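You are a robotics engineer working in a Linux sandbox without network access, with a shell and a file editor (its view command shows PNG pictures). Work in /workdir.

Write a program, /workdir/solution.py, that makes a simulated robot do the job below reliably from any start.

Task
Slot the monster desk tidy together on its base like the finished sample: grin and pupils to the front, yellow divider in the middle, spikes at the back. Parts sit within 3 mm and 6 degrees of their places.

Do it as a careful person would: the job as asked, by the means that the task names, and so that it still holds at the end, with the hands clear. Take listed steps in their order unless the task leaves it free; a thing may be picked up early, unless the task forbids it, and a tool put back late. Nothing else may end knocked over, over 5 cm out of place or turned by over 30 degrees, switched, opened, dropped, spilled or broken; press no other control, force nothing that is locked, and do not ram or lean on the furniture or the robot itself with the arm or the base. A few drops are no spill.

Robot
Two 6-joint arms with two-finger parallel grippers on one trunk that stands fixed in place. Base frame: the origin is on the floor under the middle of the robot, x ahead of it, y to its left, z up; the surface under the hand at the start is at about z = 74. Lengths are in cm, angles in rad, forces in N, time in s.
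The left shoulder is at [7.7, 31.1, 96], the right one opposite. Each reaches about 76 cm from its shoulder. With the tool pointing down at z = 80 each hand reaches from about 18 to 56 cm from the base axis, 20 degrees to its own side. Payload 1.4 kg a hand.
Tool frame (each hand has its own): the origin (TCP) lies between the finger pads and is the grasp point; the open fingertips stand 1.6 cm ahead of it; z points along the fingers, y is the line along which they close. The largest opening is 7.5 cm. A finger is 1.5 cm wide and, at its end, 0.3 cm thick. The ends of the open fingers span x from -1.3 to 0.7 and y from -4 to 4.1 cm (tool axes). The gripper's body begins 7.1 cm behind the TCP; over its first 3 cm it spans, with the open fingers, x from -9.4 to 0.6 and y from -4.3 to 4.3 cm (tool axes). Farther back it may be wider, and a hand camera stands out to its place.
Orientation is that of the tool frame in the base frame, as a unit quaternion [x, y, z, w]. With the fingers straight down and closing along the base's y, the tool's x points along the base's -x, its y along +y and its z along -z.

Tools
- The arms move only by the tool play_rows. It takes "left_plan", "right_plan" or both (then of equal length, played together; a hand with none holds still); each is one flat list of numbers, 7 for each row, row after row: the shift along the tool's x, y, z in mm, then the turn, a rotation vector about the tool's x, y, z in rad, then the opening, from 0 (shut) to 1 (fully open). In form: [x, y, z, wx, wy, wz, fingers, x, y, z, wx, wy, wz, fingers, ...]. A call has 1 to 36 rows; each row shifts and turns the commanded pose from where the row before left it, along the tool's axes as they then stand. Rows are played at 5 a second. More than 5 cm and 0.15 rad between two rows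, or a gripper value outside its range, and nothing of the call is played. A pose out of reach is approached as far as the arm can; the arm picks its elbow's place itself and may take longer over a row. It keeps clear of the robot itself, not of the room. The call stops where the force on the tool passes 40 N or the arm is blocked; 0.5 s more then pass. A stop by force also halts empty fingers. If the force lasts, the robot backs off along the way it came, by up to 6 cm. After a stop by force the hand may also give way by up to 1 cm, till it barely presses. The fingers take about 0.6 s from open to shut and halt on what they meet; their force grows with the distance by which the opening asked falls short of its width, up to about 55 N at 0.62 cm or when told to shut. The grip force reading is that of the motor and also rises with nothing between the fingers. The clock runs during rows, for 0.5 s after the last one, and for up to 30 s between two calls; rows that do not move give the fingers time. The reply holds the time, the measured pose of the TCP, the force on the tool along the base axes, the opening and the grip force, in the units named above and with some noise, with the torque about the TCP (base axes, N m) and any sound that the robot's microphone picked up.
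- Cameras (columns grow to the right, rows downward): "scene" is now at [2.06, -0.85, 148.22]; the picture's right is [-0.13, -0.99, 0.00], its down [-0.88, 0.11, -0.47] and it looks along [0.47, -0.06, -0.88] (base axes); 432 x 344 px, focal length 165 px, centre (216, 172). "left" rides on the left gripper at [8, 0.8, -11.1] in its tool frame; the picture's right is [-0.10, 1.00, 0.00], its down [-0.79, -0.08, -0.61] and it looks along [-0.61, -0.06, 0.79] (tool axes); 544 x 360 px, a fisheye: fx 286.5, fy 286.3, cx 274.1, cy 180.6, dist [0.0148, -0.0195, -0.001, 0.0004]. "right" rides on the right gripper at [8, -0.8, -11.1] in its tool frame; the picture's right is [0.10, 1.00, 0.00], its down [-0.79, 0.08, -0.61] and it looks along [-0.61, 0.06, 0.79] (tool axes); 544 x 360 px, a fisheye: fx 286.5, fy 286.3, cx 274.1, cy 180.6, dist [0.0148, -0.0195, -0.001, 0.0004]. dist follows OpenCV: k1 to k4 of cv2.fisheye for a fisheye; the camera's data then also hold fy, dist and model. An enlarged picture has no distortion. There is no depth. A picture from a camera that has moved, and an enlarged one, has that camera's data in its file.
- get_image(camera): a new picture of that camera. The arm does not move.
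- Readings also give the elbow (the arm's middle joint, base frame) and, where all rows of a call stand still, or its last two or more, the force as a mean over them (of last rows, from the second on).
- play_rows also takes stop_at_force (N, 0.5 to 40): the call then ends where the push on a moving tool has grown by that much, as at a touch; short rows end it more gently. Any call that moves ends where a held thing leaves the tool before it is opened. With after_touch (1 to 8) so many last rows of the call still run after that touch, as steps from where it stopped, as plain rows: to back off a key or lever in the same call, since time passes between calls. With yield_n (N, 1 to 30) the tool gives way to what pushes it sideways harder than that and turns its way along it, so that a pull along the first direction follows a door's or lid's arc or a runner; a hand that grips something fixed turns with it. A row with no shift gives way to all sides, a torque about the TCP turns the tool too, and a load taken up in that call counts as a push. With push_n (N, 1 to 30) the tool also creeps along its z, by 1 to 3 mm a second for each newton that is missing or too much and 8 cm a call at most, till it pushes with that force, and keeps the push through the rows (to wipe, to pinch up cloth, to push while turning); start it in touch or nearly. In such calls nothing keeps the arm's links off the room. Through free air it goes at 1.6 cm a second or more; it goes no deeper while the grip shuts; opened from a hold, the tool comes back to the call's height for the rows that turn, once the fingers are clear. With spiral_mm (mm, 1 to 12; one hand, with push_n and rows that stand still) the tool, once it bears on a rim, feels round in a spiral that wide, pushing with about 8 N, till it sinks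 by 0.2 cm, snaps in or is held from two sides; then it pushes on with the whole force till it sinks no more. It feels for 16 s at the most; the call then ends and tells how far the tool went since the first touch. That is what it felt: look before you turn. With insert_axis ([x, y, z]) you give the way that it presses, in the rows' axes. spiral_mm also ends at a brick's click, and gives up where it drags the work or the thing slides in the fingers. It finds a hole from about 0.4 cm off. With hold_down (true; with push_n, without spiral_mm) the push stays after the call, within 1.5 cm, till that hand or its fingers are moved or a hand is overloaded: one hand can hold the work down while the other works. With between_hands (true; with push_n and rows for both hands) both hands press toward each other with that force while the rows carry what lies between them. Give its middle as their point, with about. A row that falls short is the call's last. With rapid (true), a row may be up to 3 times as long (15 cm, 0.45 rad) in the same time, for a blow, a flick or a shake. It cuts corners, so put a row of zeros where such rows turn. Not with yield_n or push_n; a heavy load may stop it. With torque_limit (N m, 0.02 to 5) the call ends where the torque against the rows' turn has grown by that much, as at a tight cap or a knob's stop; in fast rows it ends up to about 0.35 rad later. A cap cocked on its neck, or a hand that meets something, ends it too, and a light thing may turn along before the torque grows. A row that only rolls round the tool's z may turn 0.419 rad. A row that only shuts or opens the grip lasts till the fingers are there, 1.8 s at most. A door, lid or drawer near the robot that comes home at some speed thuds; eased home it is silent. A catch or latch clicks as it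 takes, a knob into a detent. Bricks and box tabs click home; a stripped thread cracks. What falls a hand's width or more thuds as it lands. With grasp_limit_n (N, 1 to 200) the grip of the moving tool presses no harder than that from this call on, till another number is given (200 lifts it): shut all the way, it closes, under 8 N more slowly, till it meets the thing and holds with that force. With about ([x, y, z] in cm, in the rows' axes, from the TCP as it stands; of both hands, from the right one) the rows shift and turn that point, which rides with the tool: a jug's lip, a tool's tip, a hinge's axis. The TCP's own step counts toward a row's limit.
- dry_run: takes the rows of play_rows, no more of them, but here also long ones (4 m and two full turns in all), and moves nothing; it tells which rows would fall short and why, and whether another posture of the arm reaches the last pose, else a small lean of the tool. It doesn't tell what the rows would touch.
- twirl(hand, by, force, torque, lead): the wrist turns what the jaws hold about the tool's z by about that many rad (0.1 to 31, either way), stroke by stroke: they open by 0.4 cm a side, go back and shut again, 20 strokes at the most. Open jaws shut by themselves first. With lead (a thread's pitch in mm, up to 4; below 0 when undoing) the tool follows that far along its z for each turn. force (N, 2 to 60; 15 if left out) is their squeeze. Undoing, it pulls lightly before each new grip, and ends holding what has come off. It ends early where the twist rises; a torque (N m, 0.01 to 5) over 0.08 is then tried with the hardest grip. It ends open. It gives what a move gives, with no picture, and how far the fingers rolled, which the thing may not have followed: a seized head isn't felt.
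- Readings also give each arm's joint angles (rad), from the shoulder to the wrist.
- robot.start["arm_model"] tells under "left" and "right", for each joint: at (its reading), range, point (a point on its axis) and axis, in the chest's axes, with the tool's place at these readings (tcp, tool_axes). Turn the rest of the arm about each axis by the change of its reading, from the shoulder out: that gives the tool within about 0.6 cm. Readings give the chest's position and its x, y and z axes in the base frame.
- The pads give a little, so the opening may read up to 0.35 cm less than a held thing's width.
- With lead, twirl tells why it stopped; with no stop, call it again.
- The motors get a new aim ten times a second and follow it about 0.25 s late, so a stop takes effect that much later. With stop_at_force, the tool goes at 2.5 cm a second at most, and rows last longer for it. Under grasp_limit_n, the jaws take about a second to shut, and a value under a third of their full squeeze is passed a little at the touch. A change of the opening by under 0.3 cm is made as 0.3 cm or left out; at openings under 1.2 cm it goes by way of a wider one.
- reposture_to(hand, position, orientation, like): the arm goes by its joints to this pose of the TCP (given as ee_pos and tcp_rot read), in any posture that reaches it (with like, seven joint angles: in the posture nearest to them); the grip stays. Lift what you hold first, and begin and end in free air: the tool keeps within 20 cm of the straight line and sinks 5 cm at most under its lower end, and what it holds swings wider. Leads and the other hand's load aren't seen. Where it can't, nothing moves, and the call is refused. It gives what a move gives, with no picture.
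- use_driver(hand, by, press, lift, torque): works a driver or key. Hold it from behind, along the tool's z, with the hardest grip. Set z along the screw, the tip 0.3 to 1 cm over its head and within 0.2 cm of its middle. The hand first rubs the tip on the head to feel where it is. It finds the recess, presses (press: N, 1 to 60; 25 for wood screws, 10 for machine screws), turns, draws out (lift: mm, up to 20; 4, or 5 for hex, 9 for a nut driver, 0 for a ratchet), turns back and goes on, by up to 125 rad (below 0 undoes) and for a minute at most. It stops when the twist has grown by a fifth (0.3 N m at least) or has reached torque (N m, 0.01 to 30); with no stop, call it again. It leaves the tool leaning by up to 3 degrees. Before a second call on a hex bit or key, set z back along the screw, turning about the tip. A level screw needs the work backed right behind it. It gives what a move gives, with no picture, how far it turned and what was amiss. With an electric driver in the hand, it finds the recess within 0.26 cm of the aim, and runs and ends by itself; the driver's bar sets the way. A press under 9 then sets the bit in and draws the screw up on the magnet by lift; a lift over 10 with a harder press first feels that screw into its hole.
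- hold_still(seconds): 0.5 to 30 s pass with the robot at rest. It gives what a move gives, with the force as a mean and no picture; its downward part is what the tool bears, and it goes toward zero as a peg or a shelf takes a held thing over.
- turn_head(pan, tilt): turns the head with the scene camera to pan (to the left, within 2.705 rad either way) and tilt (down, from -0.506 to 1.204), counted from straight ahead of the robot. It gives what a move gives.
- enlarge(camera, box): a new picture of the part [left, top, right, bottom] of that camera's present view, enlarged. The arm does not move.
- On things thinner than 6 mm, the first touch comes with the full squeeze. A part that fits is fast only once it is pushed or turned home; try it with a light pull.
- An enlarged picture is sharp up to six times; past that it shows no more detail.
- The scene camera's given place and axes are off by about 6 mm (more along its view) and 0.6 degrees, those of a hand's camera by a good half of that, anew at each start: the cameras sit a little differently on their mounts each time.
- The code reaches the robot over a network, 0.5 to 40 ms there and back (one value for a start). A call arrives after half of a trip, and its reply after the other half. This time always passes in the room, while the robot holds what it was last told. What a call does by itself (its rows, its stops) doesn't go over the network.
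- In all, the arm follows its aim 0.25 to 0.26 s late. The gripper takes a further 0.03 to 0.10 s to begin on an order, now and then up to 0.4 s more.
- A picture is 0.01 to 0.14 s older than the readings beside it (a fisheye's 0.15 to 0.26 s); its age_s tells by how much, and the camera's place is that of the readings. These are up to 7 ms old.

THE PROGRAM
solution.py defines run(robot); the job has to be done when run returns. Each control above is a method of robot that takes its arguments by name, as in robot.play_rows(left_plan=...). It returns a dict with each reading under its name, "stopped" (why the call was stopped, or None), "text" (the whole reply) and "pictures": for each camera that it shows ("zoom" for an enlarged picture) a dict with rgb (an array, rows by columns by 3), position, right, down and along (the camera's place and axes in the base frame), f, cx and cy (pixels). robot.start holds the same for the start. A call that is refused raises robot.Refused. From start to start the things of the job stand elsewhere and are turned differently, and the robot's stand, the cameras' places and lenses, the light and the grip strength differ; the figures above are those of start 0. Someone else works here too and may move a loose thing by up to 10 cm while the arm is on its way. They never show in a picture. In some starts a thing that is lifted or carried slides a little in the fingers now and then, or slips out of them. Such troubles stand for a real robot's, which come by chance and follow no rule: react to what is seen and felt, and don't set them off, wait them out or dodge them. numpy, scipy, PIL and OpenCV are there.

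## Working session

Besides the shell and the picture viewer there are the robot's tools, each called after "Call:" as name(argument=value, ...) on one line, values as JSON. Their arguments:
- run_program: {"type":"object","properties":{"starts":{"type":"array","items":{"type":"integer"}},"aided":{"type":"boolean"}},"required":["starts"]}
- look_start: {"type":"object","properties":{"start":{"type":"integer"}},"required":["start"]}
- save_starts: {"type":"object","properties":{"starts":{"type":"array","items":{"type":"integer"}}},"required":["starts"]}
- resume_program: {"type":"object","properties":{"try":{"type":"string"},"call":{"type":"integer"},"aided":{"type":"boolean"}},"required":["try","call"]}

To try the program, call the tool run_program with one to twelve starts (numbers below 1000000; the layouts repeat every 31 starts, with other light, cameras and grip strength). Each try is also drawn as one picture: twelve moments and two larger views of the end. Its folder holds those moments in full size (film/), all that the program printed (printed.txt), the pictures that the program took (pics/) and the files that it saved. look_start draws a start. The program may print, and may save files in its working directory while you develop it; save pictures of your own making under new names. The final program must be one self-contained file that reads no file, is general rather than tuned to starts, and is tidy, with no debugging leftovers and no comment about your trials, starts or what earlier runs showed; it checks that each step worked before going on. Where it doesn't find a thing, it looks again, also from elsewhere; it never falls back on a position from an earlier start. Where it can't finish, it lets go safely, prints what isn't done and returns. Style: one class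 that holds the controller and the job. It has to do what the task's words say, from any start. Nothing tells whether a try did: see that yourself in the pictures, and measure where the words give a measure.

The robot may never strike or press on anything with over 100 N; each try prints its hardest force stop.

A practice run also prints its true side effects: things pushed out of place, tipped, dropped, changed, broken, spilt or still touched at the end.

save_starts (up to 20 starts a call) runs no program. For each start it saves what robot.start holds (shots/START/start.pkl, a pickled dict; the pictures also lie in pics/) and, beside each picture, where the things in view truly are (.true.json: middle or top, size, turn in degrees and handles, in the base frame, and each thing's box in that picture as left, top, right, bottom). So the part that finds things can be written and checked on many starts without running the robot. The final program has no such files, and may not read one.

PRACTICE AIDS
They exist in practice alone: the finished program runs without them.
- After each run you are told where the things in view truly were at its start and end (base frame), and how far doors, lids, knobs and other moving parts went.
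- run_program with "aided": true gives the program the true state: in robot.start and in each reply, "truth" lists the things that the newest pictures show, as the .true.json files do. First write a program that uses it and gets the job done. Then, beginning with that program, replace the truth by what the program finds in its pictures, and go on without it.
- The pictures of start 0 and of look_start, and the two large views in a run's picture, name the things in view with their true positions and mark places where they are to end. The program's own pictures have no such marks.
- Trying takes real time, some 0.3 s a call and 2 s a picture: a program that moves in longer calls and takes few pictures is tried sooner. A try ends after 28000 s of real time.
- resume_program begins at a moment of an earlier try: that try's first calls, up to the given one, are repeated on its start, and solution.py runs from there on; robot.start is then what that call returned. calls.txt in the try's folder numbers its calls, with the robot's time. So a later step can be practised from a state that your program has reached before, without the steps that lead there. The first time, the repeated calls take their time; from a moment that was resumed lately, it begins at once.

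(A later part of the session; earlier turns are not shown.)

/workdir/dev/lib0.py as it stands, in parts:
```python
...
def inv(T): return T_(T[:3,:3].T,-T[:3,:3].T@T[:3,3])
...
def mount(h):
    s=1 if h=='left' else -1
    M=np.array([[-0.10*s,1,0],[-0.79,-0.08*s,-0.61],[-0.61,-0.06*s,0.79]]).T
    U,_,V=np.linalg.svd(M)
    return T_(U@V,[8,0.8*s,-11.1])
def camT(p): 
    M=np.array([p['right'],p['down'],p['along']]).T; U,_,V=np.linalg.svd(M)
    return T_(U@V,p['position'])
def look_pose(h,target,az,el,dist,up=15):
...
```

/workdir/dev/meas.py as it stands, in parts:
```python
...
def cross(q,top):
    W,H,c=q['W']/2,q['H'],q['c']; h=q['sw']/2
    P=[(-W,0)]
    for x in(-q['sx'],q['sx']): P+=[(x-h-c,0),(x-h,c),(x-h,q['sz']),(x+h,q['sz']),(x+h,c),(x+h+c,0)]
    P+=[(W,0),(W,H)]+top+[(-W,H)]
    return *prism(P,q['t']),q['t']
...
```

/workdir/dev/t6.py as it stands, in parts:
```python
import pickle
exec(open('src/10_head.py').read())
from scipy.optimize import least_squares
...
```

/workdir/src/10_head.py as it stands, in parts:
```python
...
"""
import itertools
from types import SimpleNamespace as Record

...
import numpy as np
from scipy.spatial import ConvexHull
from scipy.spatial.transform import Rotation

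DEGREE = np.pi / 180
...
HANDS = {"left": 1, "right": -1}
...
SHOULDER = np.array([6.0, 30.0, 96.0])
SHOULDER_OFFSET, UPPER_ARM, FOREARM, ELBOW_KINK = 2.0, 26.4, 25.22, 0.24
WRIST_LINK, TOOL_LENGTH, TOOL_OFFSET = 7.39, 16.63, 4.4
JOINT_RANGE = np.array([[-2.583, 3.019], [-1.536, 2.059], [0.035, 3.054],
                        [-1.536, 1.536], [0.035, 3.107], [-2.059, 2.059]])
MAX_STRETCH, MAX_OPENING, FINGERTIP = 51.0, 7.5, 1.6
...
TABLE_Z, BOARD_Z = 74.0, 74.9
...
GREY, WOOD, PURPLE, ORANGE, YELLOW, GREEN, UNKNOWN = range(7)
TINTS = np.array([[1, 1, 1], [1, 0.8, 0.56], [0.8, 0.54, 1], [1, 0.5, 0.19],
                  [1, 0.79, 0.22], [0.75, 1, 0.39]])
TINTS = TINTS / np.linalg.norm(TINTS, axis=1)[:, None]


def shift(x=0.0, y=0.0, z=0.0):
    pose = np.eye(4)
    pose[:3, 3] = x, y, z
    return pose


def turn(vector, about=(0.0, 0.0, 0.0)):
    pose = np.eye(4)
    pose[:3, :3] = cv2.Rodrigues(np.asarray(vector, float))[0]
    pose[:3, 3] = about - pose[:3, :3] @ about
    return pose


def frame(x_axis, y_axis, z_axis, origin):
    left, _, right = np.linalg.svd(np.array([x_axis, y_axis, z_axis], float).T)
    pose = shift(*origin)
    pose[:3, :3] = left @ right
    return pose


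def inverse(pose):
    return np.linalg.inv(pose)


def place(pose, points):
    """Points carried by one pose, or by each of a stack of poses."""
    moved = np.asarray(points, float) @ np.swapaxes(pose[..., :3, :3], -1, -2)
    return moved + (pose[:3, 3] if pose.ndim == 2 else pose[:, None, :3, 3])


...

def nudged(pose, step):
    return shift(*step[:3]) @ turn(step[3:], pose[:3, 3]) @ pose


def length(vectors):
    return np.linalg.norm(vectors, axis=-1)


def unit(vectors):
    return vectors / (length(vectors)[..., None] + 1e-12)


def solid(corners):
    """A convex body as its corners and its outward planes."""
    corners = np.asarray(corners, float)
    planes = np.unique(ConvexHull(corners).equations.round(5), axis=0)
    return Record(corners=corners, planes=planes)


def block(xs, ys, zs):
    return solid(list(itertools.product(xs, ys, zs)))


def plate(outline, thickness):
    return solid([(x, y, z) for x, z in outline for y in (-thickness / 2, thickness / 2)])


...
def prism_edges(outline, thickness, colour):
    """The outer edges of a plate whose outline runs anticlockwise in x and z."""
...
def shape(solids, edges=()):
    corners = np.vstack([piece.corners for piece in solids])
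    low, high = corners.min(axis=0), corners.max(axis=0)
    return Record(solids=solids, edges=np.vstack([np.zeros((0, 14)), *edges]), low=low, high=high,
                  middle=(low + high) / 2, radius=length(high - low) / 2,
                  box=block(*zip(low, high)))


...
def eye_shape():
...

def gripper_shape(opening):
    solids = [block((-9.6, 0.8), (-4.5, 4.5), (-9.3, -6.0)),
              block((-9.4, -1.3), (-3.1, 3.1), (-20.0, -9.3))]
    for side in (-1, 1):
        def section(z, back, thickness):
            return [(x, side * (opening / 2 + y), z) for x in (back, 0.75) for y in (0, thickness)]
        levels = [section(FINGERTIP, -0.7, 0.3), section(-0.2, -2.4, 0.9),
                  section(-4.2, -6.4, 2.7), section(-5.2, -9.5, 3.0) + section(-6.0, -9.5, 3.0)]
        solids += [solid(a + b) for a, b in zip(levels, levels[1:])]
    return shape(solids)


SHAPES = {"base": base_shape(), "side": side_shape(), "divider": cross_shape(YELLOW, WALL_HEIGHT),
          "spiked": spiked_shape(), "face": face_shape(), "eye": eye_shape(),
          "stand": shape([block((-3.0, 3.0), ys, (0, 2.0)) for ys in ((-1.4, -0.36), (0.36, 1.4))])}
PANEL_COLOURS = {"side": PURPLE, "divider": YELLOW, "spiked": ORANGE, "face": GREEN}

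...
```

View /workdir/v/m.png

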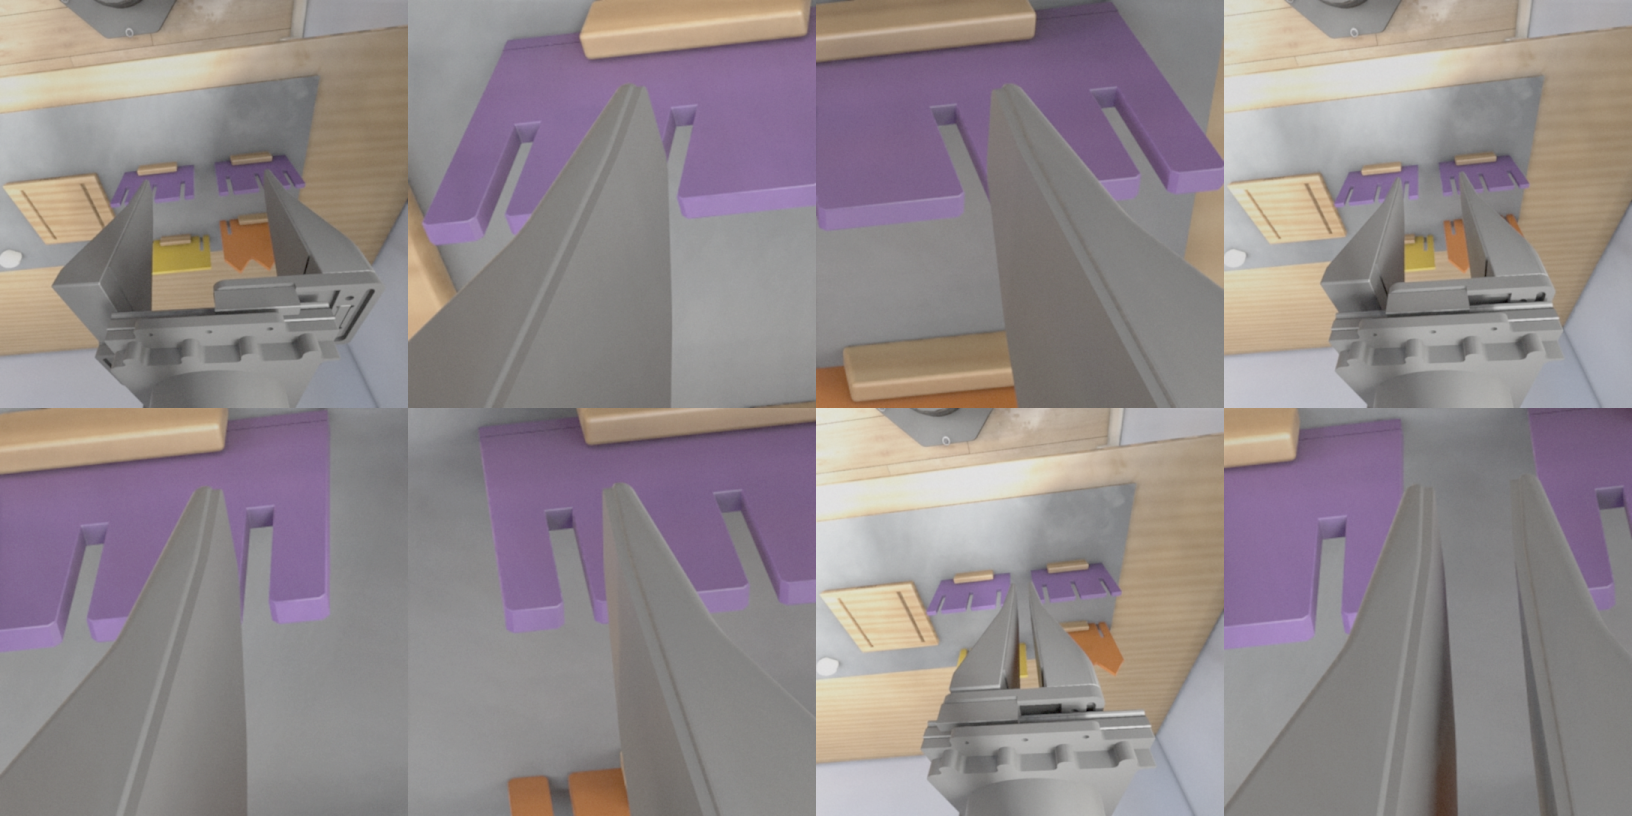

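```bash
cd /workdir; python3 - <<'EOF'
s=open('src/10_head.py').read()
s=s.replace("from scipy.spatial import ConvexHull\n","from scipy.linalg import block_diag\nfrom scipy.spatial import ConvexHull\n")
s=s.replace('''TINTS = np.array([[1, 1, 1], [1, 0.8, 0.56], [0.8, 0.54, 1], [1, 0.5, 0.19],
                  [1, 0.79, 0.22], [0.75, 1, 0.39]])
TINTS = TINTS / np.linalg.norm(TINTS, axis=1)[:, None]
''','''TINTS = np.array([[0, 0, 0], [0.72, 0.57, 0.4], [0.576, 0.389, 0.72], [0.882, 0.441, 0.168],
                  [0.773, 0.611, 0.17], [0.573, 0.764, 0.298]])


def doubt(cm, degrees):
    """Standard errors along and about a body's own three axes."""
    return np.r_[np.ones(3) * cm, np.ones(3) * degrees * DEGREE]


# An arm's unknowns: its joints' offsets, its trunk's pose and its camera's mount.
ARM_DOUBT = np.r_[np.array([0.8, 0.7, 0.8, 2.0, 2.0, 2.6]) * DEGREE,
                  doubt(0.6, 0.7), doubt((0.3, 0.3, 0.45), 0.4)]
HEAD_DOUBT, MODEL_DOUBT = doubt((0.5, 0.5, 0.9), 0.6), doubt(0.015, 0.12)
''')
old=s[s.index("def nudged("):s.index("def length(")]
s=s.replace(old,'''def twist(step):
    return shift(*step[:3]) @ turn(step[3:])


def adjoint(pose):
    """Turns a small step in the pose's own axes into one about the room's origin."""
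    axes = pose[:3, :3]
    return np.block([[axes, np.cross(pose[:3, 3], axes.T).T], [np.zeros((3, 3)), axes]])


def dot(vectors, others):
    return (vectors * others).sum(axis=-1)


''')
s=s.replace('''def solid(corners):''','''def arm_plane(heading):
    """The level directions along and across an arm with this heading."""
    outward = np.multiply.outer(np.cos(heading), X) + np.multiply.outer(np.sin(heading), Y)
    return outward, np.cross(Z, outward)


def link(pitch, outward):
    return np.sin(pitch)[..., None] * outward + np.cos(pitch)[..., None] * Z


def arm_angles(hand, tools):
    """The joint angles for tool poses, and by how much they keep within the arm's reach."""
    side, across, ahead = HANDS[hand], tools[..., :3, 0], tools[..., :3, 2]
    wrist = tools[..., :3, 3] - TOOL_OFFSET * across - TOOL_LENGTH * ahead - SHOULDER * (1, side, 1)
    heading = np.arctan2(wrist[..., 1], wrist[..., 0])
    outward, sideways = arm_plane(heading)
    pitch = np.arctan2(dot(ahead, outward), ahead[..., 2]) % (2 * np.pi)
    span = wrist - SHOULDER_OFFSET * outward - WRIST_LINK * link(pitch, outward)
    bend = (dot(span, span) - UPPER_ARM ** 2 - FOREARM ** 2) / (2 * UPPER_ARM * FOREARM)
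    bend = np.arccos(np.clip(bend, -1, 1))
    lift = np.arctan2(dot(span, outward), span[..., 2]) - np.arctan2(
        FOREARM * np.sin(bend), UPPER_ARM + FOREARM * np.cos(bend))
    unrolled = np.cross(sideways, link(pitch, outward))
    roll = np.arctan2(dot(np.cross(unrolled, across), ahead), dot(unrolled, across))
    angles = np.stack([-side * heading, lift, bend + ELBOW_KINK, pitch - lift - bend - ELBOW_KINK,
                       np.arccos(np.clip(-side * dot(ahead, sideways), -1, 1)), -side * roll], -1)
    slack = np.minimum(angles - JOINT_RANGE[:, 0], JOINT_RANGE[:, 1] - angles).min(axis=-1)
    return angles, np.minimum(slack, (MAX_STRETCH - length(span)) / 10)


def arm_chain(hand, angles):
    """The tool pose for joint angles, and each joint's place and axis."""
    side = HANDS[hand]
    heading, lift, bend, flex, swing, roll = np.moveaxis(angles, -1, 0)
    outward, sideways = arm_plane(-side * heading)
    last = link(lift + bend + flex, outward)
    joints = SHOULDER * (1, side, 1) + np.cumsum(np.stack(
        [0 * last, SHOULDER_OFFSET * outward, UPPER_ARM * link(lift, outward),
         FOREARM * link(lift + bend - ELBOW_KINK, outward), WRIST_LINK * last, 0 * last], -2), -2)
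    ahead = np.sin(swing)[..., None] * last - side * np.cos(swing)[..., None] * sideways
    unrolled = np.cross(sideways, last)
    across = (np.cos(roll)[..., None] * unrolled
              - side * np.sin(roll)[..., None] * np.cross(ahead, unrolled))
    tools = np.tile(np.eye(4), angles.shape[:-1] + (1, 1))
    tools[..., :3, :] = np.stack([across, np.cross(ahead, across), ahead, joints[..., 5, :]
                                  + TOOL_OFFSET * across + TOOL_LENGTH * ahead], -1)
    axes = [0 * last - side * Z, sideways, sideways, sideways, -side * unrolled, -side * ahead]
    return tools, joints, np.stack(axes, -2)


def solid(corners):''')
s=s.replace('''def gripper_shape(opening):''','''def board_shape():
    low = TABLE_Z - BOARD_Z
    outline = [(-41.0, low), (41.0, low), (41.0, 0), (-41.0, 0)]
    return shape([plate(outline, 32.0)], [part[::6] for part in prism_edges(outline, 32.0, GREY)])


def gripper_shape(opening):''')
s=s.replace('''"eye": eye_shape(),
''','''"eye": eye_shape(),
          "board": board_shape(),
''')
open('src/10_head.py','w').write(s)
EOF
cat > src/20_class.py <<'EOF'


class Trouble(Exception):
    """A step did not work out."""


class DeskTidyJob:
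    """The controller and the job."""

    def __init__(self, robot):
        self.robot, self.readings = robot, {}
        self.random = np.random.default_rng(0)
        self.cast = {camera: np.ones(3) for camera in (*HANDS, "scene")}
        self.estimate, self.covariance = np.zeros(0), np.zeros((0, 0))
        self.head_slot = self.allot(HEAD_DOUBT)
        self.arms = {hand: Record(slot=self.allot(ARM_DOUBT), angles=None, gripper=Record(
            kind="gripper", holder=hand, anchor=np.eye(4), slot=None)) for hand in HANDS}
        self.bodies, self.seated = [], {}
        self.read(robot.start)
        for hand, arm in self.arms.items():
            arm.lens = robot.start["pictures"][hand]
            arm.mount = inverse(arm.reading) @ self.camera_pose(arm.lens)
            arm.opening = arm.width

    def read(self, reply):
        """Takes in a reply's readings; an arm's errors drift as it moves."""
        self.readings.update(reply)
        for hand, arm in self.arms.items():
            arm.reading = shift(*self.readings[hand + "_ee_pos"])
            arm.reading[:3, :3] = Rotation.from_quat(self.readings[hand + "_tcp_rot"]).as_matrix()
            angles, arm.width = arm_angles(hand, arm.reading)[0], self.readings[hand + "_grip_width"]
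            if arm.angles is not None:
                travel = min(length(angles - arm.angles), 1.0)
                self.loosen(arm.slot, np.full(6, np.sqrt(0.0002 + 0.02 * travel) * DEGREE))
            arm.angles, arm.gripper.shape = angles, gripper_shape(round(max(arm.width, 0), 2))
        self.refresh()
        return reply

    # ---------------------------------------------------------------- the estimate
    # One Kalman filter holds the errors of the arms, the cameras and the bodies' poses.

    def allot(self, doubts):
        start = len(self.estimate)
        self.estimate = np.r_[self.estimate, np.zeros(len(doubts))]
        self.covariance = block_diag(self.covariance, np.diag(doubts ** 2))
        return np.arange(start, len(self.estimate))

    def loosen(self, slot, doubts):
        self.covariance[slot[:len(doubts)], slot[:len(doubts)]] += doubts ** 2

    def new_body(self, kind):
        return Record(kind=kind, shape=SHAPES[kind], slot=self.allot(np.ones(6)), holder=None,
                      anchor=np.eye(4), pose=np.eye(4))

    def assume(self, body, pose, doubts, holder=None):
        """Starts a body's estimate afresh, standing in the room or riding with a hand."""
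        body.holder, body.pose = holder, pose
        body.anchor = inverse(self.tool(holder)) @ pose if holder else pose
        self.estimate[body.slot] = self.covariance[body.slot] = self.covariance[:, body.slot] = 0
        self.loosen(body.slot, doubts)

    def trunk(self, hand):
        chest = shift(z=SHOULDER[2])
        return chest @ twist(self.estimate[self.arms[hand].slot[6:12]]) @ inverse(chest)

    def tool(self, hand):
        """Where the tool truly is."""
        arm = self.arms[hand]
        return self.trunk(hand) @ arm_chain(hand, arm.angles + self.estimate[arm.slot[:6]])[0]

    def solve(self, hand, tools):
        """The joint readings at which the tool is truly at these poses, and their slack."""
        angles, slack = arm_angles(hand, inverse(self.trunk(hand)) @ tools)
        angles = angles - self.estimate[self.arms[hand].slot[:6]]
        return angles, np.minimum(slack, arm_angles(hand, arm_chain(hand, angles)[0])[1])

    def eyepoint(self, hand):
        """The hand camera's pose in the tool's axes."""
        arm = self.arms[hand]
        return arm.mount @ twist(self.estimate[arm.slot[12:]])

    def refresh(self, view=None, bodies=()):
        """Brings the poses of the bodies and of a view into line with the estimate."""
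        tools = {hand: self.tool(hand) for hand in HANDS}
        for body in (*self.bodies, *bodies, *self.grippers()):
            step = np.eye(4) if body.slot is None else twist(self.estimate[body.slot])
            body.pose = tools.get(body.holder, np.eye(4)) @ body.anchor @ step
        if view and view.holder:
            view.pose = tools[view.holder] @ self.eyepoint(view.holder)
        elif view:
            view.pose = view.anchor @ twist(self.estimate[view.slot])

    def grippers(self):
        return [arm.gripper for arm in self.arms.values()]

    def motion(self, thing):
        """How a body or a camera moves in the room with each of the unknowns."""
        rates = np.zeros((6, len(self.estimate)))
        if thing.holder:
            slot = self.arms[thing.holder].slot
            _, joints, axes = arm_chain(thing.holder, self.arms[thing.holder].angles
                                        + self.estimate[slot[:6]])
            rates[:, slot[:6]] = np.c_[np.cross(joints, axes), axes].T
            rates[:, slot[6:12]] = adjoint(shift(z=SHOULDER[2]))
        if thing.slot is not None:
            rates[:, thing.slot] = adjoint(thing.pose)
        return rates

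    def relative_motion(self, body, other):
        return adjoint(inverse(body.pose)) @ (self.motion(body) - self.motion(other))
EOF
cat > src/30_vision.py <<'EOF'

    # ---------------------------------------------------------------- pictures

    @staticmethod
    def camera_pose(picture):
        return frame(picture["right"], picture["down"], picture["along"], picture["position"])

    def make_view(self, camera, rgb, focal, centre, pose=None):
        """A white-balanced picture with a colour class for each pixel."""
        image = cv2.GaussianBlur(rgb.astype(np.float32), (0, 0), 0.8)
        coarse = image[::4, ::4].reshape(-1, 3)
        for limit in (0.27, 0.14):
            balanced = coarse / self.cast[camera]
            high, low = balanced.max(axis=1), balanced.min(axis=1)
            plain = (high - low < limit * high) & (low > 50) & (coarse.max(axis=1) < 240)
            if plain.mean() > 0.08:
                cast = np.median(unit(coarse[plain]), axis=0)
                self.cast[camera] = cast / cast.mean()
        image = (image / self.cast[camera]).astype(np.float32)
        hue, depth, _ = cv2.split(cv2.cvtColor(image, cv2.COLOR_RGB2HSV))
        label = np.select(
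            [depth < 0.16, (hue > 250) & (hue < 315) & (depth > 0.24),
             (hue > 10) & (hue < 33) & (depth > 0.66), (hue > 33) & (hue < 64) & (depth > 0.57),
             (hue > 64) & (hue < 140) & (depth > 0.3), (hue > 15) & (hue < 75)],
            [GREY, PURPLE, ORANGE, YELLOW, GREEN, WOOD], UNKNOWN).astype(np.uint8)
        holder = camera if camera in HANDS else None
        view = Record(image=image, label=label, focal=focal, centre=np.asarray(centre) - 0.5,
                      size=np.array(label.shape[::-1]), distances={}, holder=holder, anchor=pose,
                      slot=self.arms[camera].slot[12:] if holder else self.head_slot)
        self.refresh(view)
        return view

    @staticmethod
    def project(view, points):
        local = place(inverse(view.pose), points)
        return view.centre + view.focal * local[..., :2] / np.maximum(local[..., 2:], 0.5)

    @staticmethod
    def unproject(view, pixels, height):
        """Where the rays through these pixels meet a level plane."""
        flat = (np.asarray(pixels, float) - view.centre) / view.focal
        rays = np.concatenate([flat, np.ones_like(flat[..., :1])], axis=-1) @ view.pose[:3, :3].T
        return view.pose[:3, 3] + rays * (height - view.pose[2, 3]) / rays[..., 2:]

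    @staticmethod
    def sample(image, pixels, method=cv2.INTER_LINEAR):
        return cv2.remap(image, pixels.astype(np.float32), None, method,
                         borderMode=cv2.BORDER_REPLICATE)

    @staticmethod
    def hidden(points, camera, bodies):
        """Which points have one of the bodies between them and the camera."""
        blocked = np.zeros(len(points), bool)
        for body in bodies:
            back = inverse(body.pose)
            starts = place(back, points)
            rays = place(back, camera) - starts
            nearest = np.clip(dot(body.shape.middle - starts, rays) / dot(rays, rays), 0, 1)
            near = length(starts + nearest[:, None] * rays - body.shape.middle) < body.shape.radius
            near = np.flatnonzero(near & ~blocked)
            for piece in body.shape.solids if len(near) else ():
                normals, offsets = piece.planes[:, :3], piece.planes[:, 3]
                height = starts[near] @ normals.T + offsets + 0.015
                slope = rays[near] @ normals.T + 1e-12
                enter = np.where(slope < 0, -height / slope, 0).max(axis=1)
                leave = np.where(slope > 0, -height / slope, 1).min(axis=1)
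                blocked[near] |= np.maximum(enter, 0) < np.minimum(leave, 1)
        return blocked

    def outline(self, view, body, alone=False):
        """The spots of a body's silhouette and dark marks that the view shows."""
        edges = body.shape.edges
        sight = unit(place(inverse(body.pose), view.pose[:3, 3]) - edges[:, :3])
        first, second = dot(sight, edges[:, 6:9]), dot(sight, edges[:, 9:12])
        keep = np.where(edges[:, 13] > 0, first > 0.2, first * second < 0)
        edges = edges[keep & (np.abs(dot(sight, edges[:, 3:6])) < 0.98)]
        points = place(body.pose, edges[:, :3])
        pixels = self.project(view, points)
        keep = ((pixels > 4) & (pixels < view.size - 5)).all(axis=1)
        keep &= (points - view.pose[:3, 3]) @ view.pose[:3, 2] > 3
        screens = [body] + [other for other in self.bodies + self.grippers()
                            if not alone and other is not body and other.kind != "board"]
        return edges[keep][~self.hidden(points[keep], view.pose[:3, 3], screens)]

    def trace(self, view, pose, edges):
        """The pixels of outline spots, their outward normals and their flow with the pose."""
        pose = inverse(view.pose) @ pose
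        local = place(pose, edges[:, :3])
        depth = np.maximum(local[:, 2:], 0.5)
        slopes = pose[:2, :3] - (local[:, :2] / depth)[..., None] * pose[2, :3]
        slopes = slopes * (view.focal / depth)[..., None]
        outward = edges[:, 9:12] + edges[:, 6:9] * (1 - edges[:, 13:])
        normals = unit(dot(slopes, edges[:, None, 3:6]))[:, ::-1] * (1, -1)
        normals *= np.where(dot(normals, dot(slopes, outward[:, None])) < 0, -1, 1)[:, None]
        flow = np.concatenate([slopes, np.cross(edges[:, None, :3], slopes)], axis=-1)
        return view.centre + view.focal * local[:, :2] / depth, normals, flow

    def find_edges(self, view, edges, pixels, normals, span):
        """How far out along its normal each spot's edge lies, and how clear it is."""
        steps = np.arange(-span - 3, span + 4)
        grid = pixels[:, None] + normals[:, None] * steps[:, None]
        aside = normals[:, None, ::-1] * (1.2, -1.2)
        profile = sum(self.sample(view.image, grid + k * aside) for k in (-1, 0, 1)) / 3
        change = profile[:, 2:] - profile[:, :-2]
        colour, mark = edges[:, 12:13].astype(int), edges[:, 13:] > 0
        repaint = length(change - dot(change, TINTS[colour])[..., None] * TINTS[colour])
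        strength = np.where(mark, np.maximum(-change.mean(-1), 0), repaint)
        own = self.sample(view.label, grid, cv2.INTER_NEAREST) == colour
        before, here, after = strength[:, 1:-3], strength[:, 2:-2], strength[:, 3:-1]
        inside = own[:, :-6] | own[:, 1:-5] | (colour == GREY)
        outside = own[:, 6:] & ~mark & (colour != GREY)
        clarity = here / (here + 8) * ((here >= before) & (here > after) & (here > 2.5))
        clarity = clarity * np.where(inside, 1, 0.15) * np.where(outside, 0.2, 1)
        clarity *= here / (here.max(axis=1, keepdims=True) + 1e-6) * 0.5 + 0.5
        best = np.argmax(clarity * np.exp(-0.5 * (steps[3:-3] / span) ** 2), axis=1)
        before, here, after, clarity = (values[np.arange(len(best)), best]
                                        for values in (before, here, after, clarity))
        bend = np.minimum(before - 2 * here + after, -1e-6)
        return best - span + np.clip(0.5 * (before - after) / bend, -0.5, 0.5), clarity

    @staticmethod
    def edge_distances(view, colour, mark):
        """For eight directions, each pixel's distance from such an edge facing that way."""
        if (colour, mark) not in view.distances:
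            if mark or colour == GREY:
                paint = np.log(view.image[..., 2 - mark] + 20) * (1.6 if mark else 4.0)
            else:
                paint = (view.label == colour).astype(np.float32)
            paint = cv2.GaussianBlur(paint, (0, 0), 1.0)
            slopes = [cv2.Sobel(paint, cv2.CV_32F, *order) for order in ((1, 0), (0, 1))]
            ridge = cv2.Canny(*((slope * 100).astype(np.int16) for slope in slopes), 50, 90,
                              L2gradient=True) > 0
            facing = np.arctan2(-slopes[1], -slopes[0])
            maps = []
            for way in np.arange(8) * np.pi / 4:
                accord = np.cos(facing - way)
                accord = np.abs(accord) if colour == GREY and not mark else accord
                maps.append(cv2.distanceTransform((~ridge | (accord < 0.83)).astype(np.uint8),
                                                  cv2.DIST_L2, 3))
            view.distances[colour, mark] = np.minimum(maps, 999)
        return view.distances[colour, mark]

    def nearness(self, view, edges, pixels, normals, reach):
        """For sets of pixels, the share of the spots that have a like edge within reach."""
        columns, rows = np.moveaxis(np.clip(pixels + 0.5, 0, view.size - 1).astype(int), -1, 0)
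        ways = np.round(np.arctan2(normals[:, 1], normals[:, 0]) * 4 / np.pi).astype(int) % 8
        distance = np.zeros(rows.shape, np.float32)
        for colour, mark in np.unique(edges[:, 12:].astype(int), axis=0):
            mine = (edges[:, 12:] == (colour, mark)).all(axis=1)
            maps = self.edge_distances(view, GREY if mark else colour, mark)
            distance[:, mine] = maps[ways[mine], rows[:, mine], columns[:, mine]]
        return (1 / (1 + (distance / reach) ** 2)).mean(axis=1)

    def search(self, view, bodies):
        """Shifts the estimate, within its doubt, till the outlines lie near their edges."""
        root, columns = np.linalg.cholesky(self.covariance), []
        for body in bodies:
            edges = self.outline(view, body)
            pixels, normals, flow = self.trace(view, body.pose, edges)
            columns.append((edges, pixels, normals, flow @ self.relative_motion(body, view) @ root))
        columns = [np.concatenate(column) for column in zip(*columns)]
        edges, pixels, normals, flow = (column[::len(column) // 220 + 1] for column in columns)
        if len(edges) < 12:
            return
        _, sizes, ways = np.linalg.svd((normals[:, None] @ flow)[:, 0], full_matrices=False)
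        sizes, ways = sizes[:7] / np.sqrt(len(edges)) + 1e-6, ways[:7]
        flow, best, spread = flow @ ways.T, np.zeros((1, len(ways))), 1.6 * sizes[0]
        while spread > 2.5:
            trials = best[self.random.integers(len(best), size=900)]
            trials = trials + self.random.normal(size=trials.shape) * np.minimum(1.4, spread / sizes)
            trials = np.vstack([best, trials])
            moved = pixels + np.moveaxis(flow @ trials.T, -1, 0)
            score = self.nearness(view, edges, moved, normals, max(spread / 2.5, 2.0))
            best = trials[np.argsort(0.004 * dot(trials, trials) - score)[:10]]
            spread *= 0.65
        self.estimate += root @ ways.T @ best[0]
        self.refresh(view, bodies)

    def fit(self, view, bodies):
        """Folds a view of these bodies into the estimate.

        Each body is left with the number of its spots in view and the share that was found.
        """
        prior, stiffness = self.estimate.copy(), np.linalg.inv(self.covariance)
        self.refresh(view, bodies)
        self.search(view, bodies)
        for span in (7, 5, 3, 3):
            matches = []
            for body in bodies:
                if span > 3:
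                    body.spots, body.support = self.outline(view, body), 0.0
                if len(body.spots) > 5:
                    pixels, normals, _ = self.trace(view, body.pose, body.spots)
                    offsets, clarity = self.find_edges(view, body.spots, pixels, normals, span)
                    matches.append((body, pixels + offsets[:, None] * normals, clarity,
                                    self.relative_motion(body, view)))
            for scale in (span / 3, span / 5):
                normal, pull = stiffness.copy(), stiffness @ (prior - self.estimate)
                for body, goals, clarity, motion in matches:
                    pixels, normals, flow = self.trace(view, body.pose, body.spots)
                    error, rows = dot(goals - pixels, normals), (normals[:, None] @ flow)[:, 0]
                    weighted = rows.T * clarity / (1 + (error / scale) ** 2)
                    gain = motion.T @ inverse(np.eye(6) + weighted @ rows * MODEL_DOUBT ** 2)
                    normal += gain @ weighted @ rows @ motion
                    pull += gain @ weighted @ error
                    body.support = np.mean((np.abs(error) < 1.6) & (clarity > 0.12))
                self.estimate += np.linalg.solve(normal, pull)
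                self.refresh(view, bodies)
        spread = np.linalg.inv(normal)
        self.covariance = (spread + spread.T) / 2

    def snapshot(self):
        return self.estimate.copy(), self.covariance.copy()

    def restore(self, snapshot, view=None):
        self.estimate, self.covariance = (values.copy() for values in snapshot)
        self.refresh(view)
EOF
python3 - <<'EOF'
s=open('/workdir/src/10_head.py').read()
s=s.replace("import itertools\n","import functools\nimport itertools\n").replace("def gripper_shape(","@functools.lru_cache(maxsize=64)\ndef gripper_shape(")
open('/workdir/src/10_head.py','w').write(s)
EOF
cat > src/40_survey.py <<'EOF'

    # ---------------------------------------------------------------- finding things

    def head_view(self, middle, size):
        """Enlarged head pictures of an area of the table, joined into one view from above."""
        picture = self.read(self.robot.get_image(camera="scene"))["pictures"]["scene"]
        head, (height, width) = self.camera_pose(picture), picture["rgb"].shape[:2]
        lens = Record(pose=head, focal=picture["f"], centre=np.array([picture["cx"], picture["cy"]]))
        above = Record(pose=frame(-Y, -X, -Z, head[:3, 3]), centre=np.zeros(2),
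                       focal=MAP_SCALE * (head[2, 3] - BOARD_Z))
        extent = (np.array(size[::-1]) * MAP_SCALE).astype(int)
        above.centre = extent / 2 - self.project(above, [*middle[:2], BOARD_Z])
        grid = np.stack(np.meshgrid(*(np.arange(count) + 0.5 for count in extent)), axis=-1)
        ground = self.unproject(above, grid, BOARD_Z)
        rays = (self.project(lens, ground) - lens.centre) / lens.focal
        mosaic = self.sample(picture["rgb"], rays * lens.focal + lens.centre - 0.5)
        tile = np.array([0.54, 0.43]) * lens.focal
        pixels = rays.reshape(-1, 2) * lens.focal + lens.centre
        low, high = np.percentile(pixels, (1, 99), axis=0)
        starts = [np.linspace(a, b - c, int(np.ceil((b - a) / c - 0.1)))
                  for a, b, c in zip(low, high, tile)]
        for corner in itertools.product(*starts):
            corner = np.clip(corner, 0, (width, height) - tile - 0.01)
            reply = self.robot.enlarge(camera="scene", box=[*corner, *(corner + tile)])
            zoom = self.read(reply)["pictures"]["zoom"]
            spots = rays * zoom["f"] + (zoom["cx"] - 0.5, zoom["cy"] - 0.5)
            covered = ((spots > 0) & (spots < np.array(zoom["rgb"].shape[1::-1]) - 1)).all(axis=-1)
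            mosaic[covered] = self.sample(zoom["rgb"], spots, cv2.INTER_CUBIC)[covered]
        return self.make_view("scene", mosaic, above.focal, above.centre, above.pose)

    def covered(self, view, bodies, margin):
        """The pixels that these bodies fill, with a margin in pixels."""
        mask = np.zeros(view.label.shape, np.uint8)
        for body in bodies:
            for piece in body.shape.solids:
                pixels = self.project(view, place(body.pose, piece.corners))
                cv2.fillConvexPoly(mask, cv2.convexHull(np.round(pixels).astype(np.int32)), 1)
        return cv2.dilate(mask, np.ones((2 * margin + 1,) * 2, np.uint8)) > 0

    def blobs(self, view, mask, height, least):
        """Where the patches of at least this area lie at that height, the largest first."""
        mask = cv2.morphologyEx(mask.astype(np.uint8), cv2.MORPH_OPEN, np.ones((3, 3), np.uint8))
        _, _, stats, centres = cv2.connectedComponentsWithStats(mask)
        spots = self.unproject(view, centres[1:], height)
        areas = stats[1:, 4] * ((spots - view.pose[:3, 3]) @ view.pose[:3, 2] / view.focal) ** 2
        return [spots[i] for i in np.argsort(-areas)[:8] if areas[i] > least]

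    def guesses(self, view, body, rests, spot, radius):
        """Scored poses of a body near a spot, one for each way of resting and heading."""
        pixel = length(view.pose[:3, 3] - spot) / view.focal
        pitch = max(radius / 28, 2 * pixel)
        line = np.arange(-radius, radius + pitch / 2, pitch)
        offsets, found = np.stack(np.meshgrid(line, line, [0]), axis=-1).reshape(-1, 3), []
        for rest in rests:
            body.pose = shift(*(spot - place(rest, body.shape.middle))[:2]) @ rest
            edges = self.outline(view, body, alone=radius > 4)
            if len(edges) > 12:
                share, edges = min(1, len(edges) / 30), edges[::len(edges) // 90 + 1]
                pixels, normals, flow = self.trace(view, body.pose, edges)
                moved = pixels + np.moveaxis(flow[..., :3] @ rest[:3, :3].T @ offsets.T, -1, 0)
                score = self.nearness(view, edges, moved, normals, max(2.0, pitch / pixel))
                found.append((share * score.max(), shift(*offsets[score.argmax()]) @ body.pose))
        return found

    def discover(self, view, body, guesses, doubts, trials=4):
        """Fits the best guesses in turn and keeps the one that the view bears out best."""
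        before, results = self.snapshot(), []
        for _, pose in sorted(guesses, key=lambda guess: -guess[0])[:trials]:
            self.assume(body, pose, doubts(pose))
            self.fit(view, [body])
            merit = (body.support - 0.35) * np.sqrt(len(body.spots))
            results.append((merit, body.support, pose, self.snapshot()))
            self.restore(before, view)
        merit, support, pose, after = max(results, key=lambda result: result[0], default=[0] * 4)
        if support < 0.5 or merit < 1.5:
            return False
        body.anchor, body.holder = pose, None
        self.bodies.append(body)
        self.restore(after, view)
        return True

    @staticmethod
    def headings(rest, step, end=360):
        return [turn(Z * (angle - 90) * DEGREE) @ rest for angle in np.arange(0, end, step)]

    @staticmethod
    def resting(cm, degrees, sink=0.03, lean=0.3):
        """The doubts of a thing that rests on something level, as a function of its pose."""
        return lambda pose: np.kron(np.eye(2), np.abs(pose[:3, :3].T)) @ doubt(
            (cm, cm, sink), (lean, lean, degrees))

    def find_parts(self, view):
        """Finds in a view from above whatever of the set-up is still unknown."""
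        upright, known = shift(z=BOARD_Z), [body.kind for body in self.bodies]
        colours = {"sample": ORANGE, **PANEL_COLOURS}
        for kind in ("sample", "side", "side", "spiked", "divider", "face"):
            if kind in known:
                known.remove(kind)
                continue
            body = self.new_body(kind)
            free = ~self.covered(view, [part for part in self.bodies if part.kind in colours], 3)
            rests = self.headings(upright, 10, 360 if kind in ("sample", "face") else 180)
            spots = self.blobs(view, (view.label == colours[kind]) & free, BOARD_Z + 5, 4.0)[:3]
            guesses = [guess for spot in spots for guess in self.guesses(
                view, body, rests, spot, 10 if kind == "sample" else 5)]
            if self.discover(view, body, guesses, self.resting(0.6, 5)) and kind != "sample":
                stand = self.new_body("stand")
                self.assume(stand, body.pose, doubt(0.1, 0.5))
                self.bodies.append(stand)
        if self.bodies and not self.named("base"):
            base, board = self.new_body("base"), self.new_body("board")
            spot = np.mean([body.pose[:3, 3] for body in self.bodies], axis=0)
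            rests = self.headings(turn(-Z * np.pi / 2) @ upright, 10, 180)
            guesses = self.guesses(view, base, rests, spot, 22)
            if self.discover(view, base, guesses, self.resting(0.8, 5, 0.01, 0.05)):
                self.assume(board, base.pose, doubt((1.5, 1.5, 0.01), (0.02, 0.02, 0.5)))
                self.bodies.append(board)
                self.fit(view, self.landmarks() + [board])

    def named(self, *kinds):
        return [body for body in self.bodies if body.kind in kinds]

    def landmarks(self):
        return self.named("base", "sample", *PANEL_COLOURS)
EOF
sed -i 's/^TOOL_DOWN = .*/&\nMAP_SCALE = 9.0/' src/10_head.py
cat > dev/draw.py <<'EOF'
def overlay(self,view,bodies=None,scale=2):
    im=cv2.resize(np.clip(view.image[...,::-1],0,255).astype(np.uint8),None,fx=scale,fy=scale,interpolation=cv2.INTER_CUBIC)
    for b in (self.bodies if bodies is None else bodies):
        if not len(b.shape.edges): continue
        e=self.outline(view,b)
        if not len(e): continue
        px,n,_=self.trace(view,b.pose,e); off,cl=self.find_edges(view,e,px,n,3)
        for q,o,c in zip(px,off,cl):
            cv2.circle(im,tuple(np.round(((q+.5)*scale-.5)*16).astype(int)),14,(255,0,0) if c<.12 else (0,255,0) if abs(o)<.7 else (0,255,255) if abs(o)<1.6 else (0,0,255),-1,shift=4)
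    return im
def montage(ims,cols=3,scale=1.0):
    h=max(i.shape[0] for i in ims); w=max(i.shape[1] for i in ims)
    rows=(len(ims)+cols-1)//cols
    M=np.zeros((rows*h,cols*w,3),np.uint8)
    for k,i in enumerate(ims):
        M[(k//cols)*h:(k//cols)*h+i.shape[0],(k%cols)*w:(k%cols)*w+i.shape[1]]=i
    if scale!=1: M=cv2.resize(M,None,fx=scale,fy=scale,interpolation=cv2.INTER_AREA if scale<1 else cv2.INTER_CUBIC)
    return M
EOF
cat > dev/load.py <<'EOF'
import os; os.environ['OPENBLAS_NUM_THREADS']='1'
import glob,pickle,time,sys
exec(compile(''.join(open(f).read() for f in sorted(glob.glob('/workdir/src/*.py')))+open('/workdir/dev/draw.py').read(),'/workdir/v/all.py','exec'))
open('/workdir/v/all.py','w').write(''.join(open(f).read() for f in sorted(glob.glob('/workdir/src/*.py')))+open('/workdir/dev/draw.py').read())
np.set_printoptions(precision=2,suppress=True,linewidth=200)
class Fake:
    def __init__(s,n,L):
        s.start=pickle.load(open(f'/workdir/shots/{n}/start.pkl','rb')); s.L=L; s.i=0
    def get_image(s,camera): return {**s.L[0]['state'],'pictures':{'scene':s.L[0]['pic']}}
    def enlarge(s,camera,box):
        s.i=s.i%4+1; return {'pictures':{'zoom':s.L[s.i]['pic']}}
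def yaw(P): return np.degrees(np.arctan2(P[1,0],P[0,0]))
EOF
cat > dev/t9.py <<'EOF'
exec(open('dev/load.py').read())
ims=[]
for n in (0,4,7,12,13,15,16,17,18,19,20,22):
    L=pickle.load(open(f'runs/009_start{n}/log.pkl','rb')); tr=L[0]['truth']
    B=np.array([t for t in tr if t['name']=='face panel'][0]['centre'])+[4.5,17.5,-4.6]
    t0=time.time(); j=DeskTidyJob(Fake(n,L)); v=j.head_view(B+[0,-3,0],(50,104)); j.find_parts(v)
    print(n,round(time.time()-t0,1),' '.join(f"{b.kind}{(b.pose[:2,3]-j.named('base')[0].pose[:2,3]).round(1)}{yaw(b.pose):.0f}/{b.support:.2f}" for b in j.bodies if b.kind!='stand'),j.named('base')[0].pose[:2,3]-B[:2])
    ims.append(overlay(j,v,scale=1))
cv2.imwrite('v/m.png',montage(ims[:8],2,1))
cv2.imwrite('v/m2.png',montage(ims[8:],2,1))
EOF
python3 dev/t9.py
```

```text
0 5.1 sample[  7.9 -32.6]-90/0.89 side[-6.  17.5]-90/0.94 side[-6.1 32. ]-90/0.85 spiked[ 6.4 33.1]-90/0.92 divider[10.  17.5]-90/0.95 face[ -4.5 -17.6]-90/0.88 base[0. 0.]-90/0.95 board[-1.1 -0. ]-90/0.97 [ 0.78 -0.13]
4 5.3 sample[  7.9 -32.5]-90/0.89 side[-6.  17.6]-90/0.92 side[-6.  32.1]-90/0.77 spiked[ 6.5 33.2]-90/0.89 divider[10.  17.6]90/0.96 face[ -4.5 -17.5]-90/0.96 base[0. 0.]-90/1.00 board[-1. -0.]-90/1.00 [ 1.18 -0.18]
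7 5.0 sample[  7.9 -32.6]-90/0.88 side[-6.  17.6]-90/0.88 side[-6.1 32. ]90/0.71 spiked[ 6.4 33.1]90/0.85 divider[10.  17.6]-90/0.72 face[ -4.5 -17.5]-90/0.97 base[0. 0.]-90/1.00 board[-1.1  1. ]-90/0.80 [0.44 0.21]
12 4.7 sample[  7.9 -32.6]-90/0.84 side[-6.  17.5]-90/0.95 side[-6.  32.1]-90/0.93 spiked[ 6.5 33.1]90/0.96 divider[10.  17.5]-90/0.97 face[ -4.4 -17.6]-90/0.92 base[0. 0.]-90/1.00 board[-1.1  0. ]-90/0.98 [-0.02  0.46]
13 4.9 sample[  7.8 -32.5]-90/0.88 side[-6.  17.6]90/0.95 side[-6.  32.1]-90/0.83 spiked[ 6.5 33.1]-90/0.91 divider[10.  17.6]-90/0.92 face[ -4.5 -17.5]-90/0.98 base[0. 0.]-90/1.00 board[-1. -0.]-90/1.00 [ 0.15 -0.35]
15 4.8 sample[  7.9 -32.6]-90/0.84 side[-6.  17.5]-90/0.96 side[-6. 32.]-90/0.94 spiked[ 6.4 33. ]-90/0.97 divider[ 9.9 17.5]90/0.96 face[ -4.4 -17.6]-90/0.94 base[0. 0.]-90/0.95 board[-0.6  0. ]-90/0.82 [ 0.02 -0.3 ]
16 4.9 sample[  7.8 -32.6]-90/0.90 side[-6.  17.5]-90/0.95 side[-5.9 32.1]-90/0.94 spiked[ 6.5 33. ]-90/0.96 divider[10.  17.5]-90/0.80 face[ -4.5 -17.6]-90/0.91 base[0. 0.]-90/0.95 board[-1.1 -0. ]-90/1.00 [ 0.33 -0.48]
17 5.1 sample[  7.8 -32.6]-90/0.92 side[-6.  17.6]-90/0.95 side[-6.  32.2]-90/0.94 spiked[ 6.4 33.1]-90/0.93 divider[10.  17.6]-90/0.86 face[ -4.5 -17.6]-90/0.98 base[0. 0.]-90/0.96 board[-1.1 -0.6]-90/0.84 [0.38 0.29]
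18 4.6 sample[  7.7 -32.6]-90/0.88 side[-5.9 17.6]-90/0.95 side[-5.9 32.2]90/0.90 spiked[ 6.6 33.1]-90/0.90 divider[ 9.8 17.4]-91/0.86 face[ -4.6 -17.6]-90/0.94 base[0. 0.]-90/0.95 board[-1.1 -0. ]-90/0.98 [0.23 0.76]
19 4.8 sample[  7.7 -32.6]-90/0.84 side[-5.9 17.6]-90/0.94 side[-5.9 32.1]-90/0.83 spiked[ 6.6 33.1]-90/0.85 divider[10.1 17.5]-91/0.95 face[ -4.6 -17.6]-90/0.95 base[0. 0.]-90/0.94 board[-1.  0.]-90/0.88 [ 0.5  -0.03]
20 5.3 sample[  7.3 -32.7]-91/0.89 side[-5.7 17.6]-91/0.94 side[-5.5 32.2]-91/0.89 spiked[ 7. 33.]90/0.93 divider[ 9.8 17.2]-91/0.78 face[ -4.8 -17.5]-91/0.93 base[0. 0.]-91/0.91 board[-1.1  0.1]-91/0.99 [-0.19 -0.15]
22 5.4 sample[  7.3 -32.7]-91/0.83 side[-5.7 17.6]-91/0.95 side[-5.5 32.2]-91/0.81 spiked[ 7.1 33. ]89/0.89 divider[10.3 17.3]-91/0.92 face[ -4.8 -17.5]-91/0.96 base[0. 0.]-91/0.89 board[-0.8 -0.2]-91/0.62 [ 1.42 -0.38]
```

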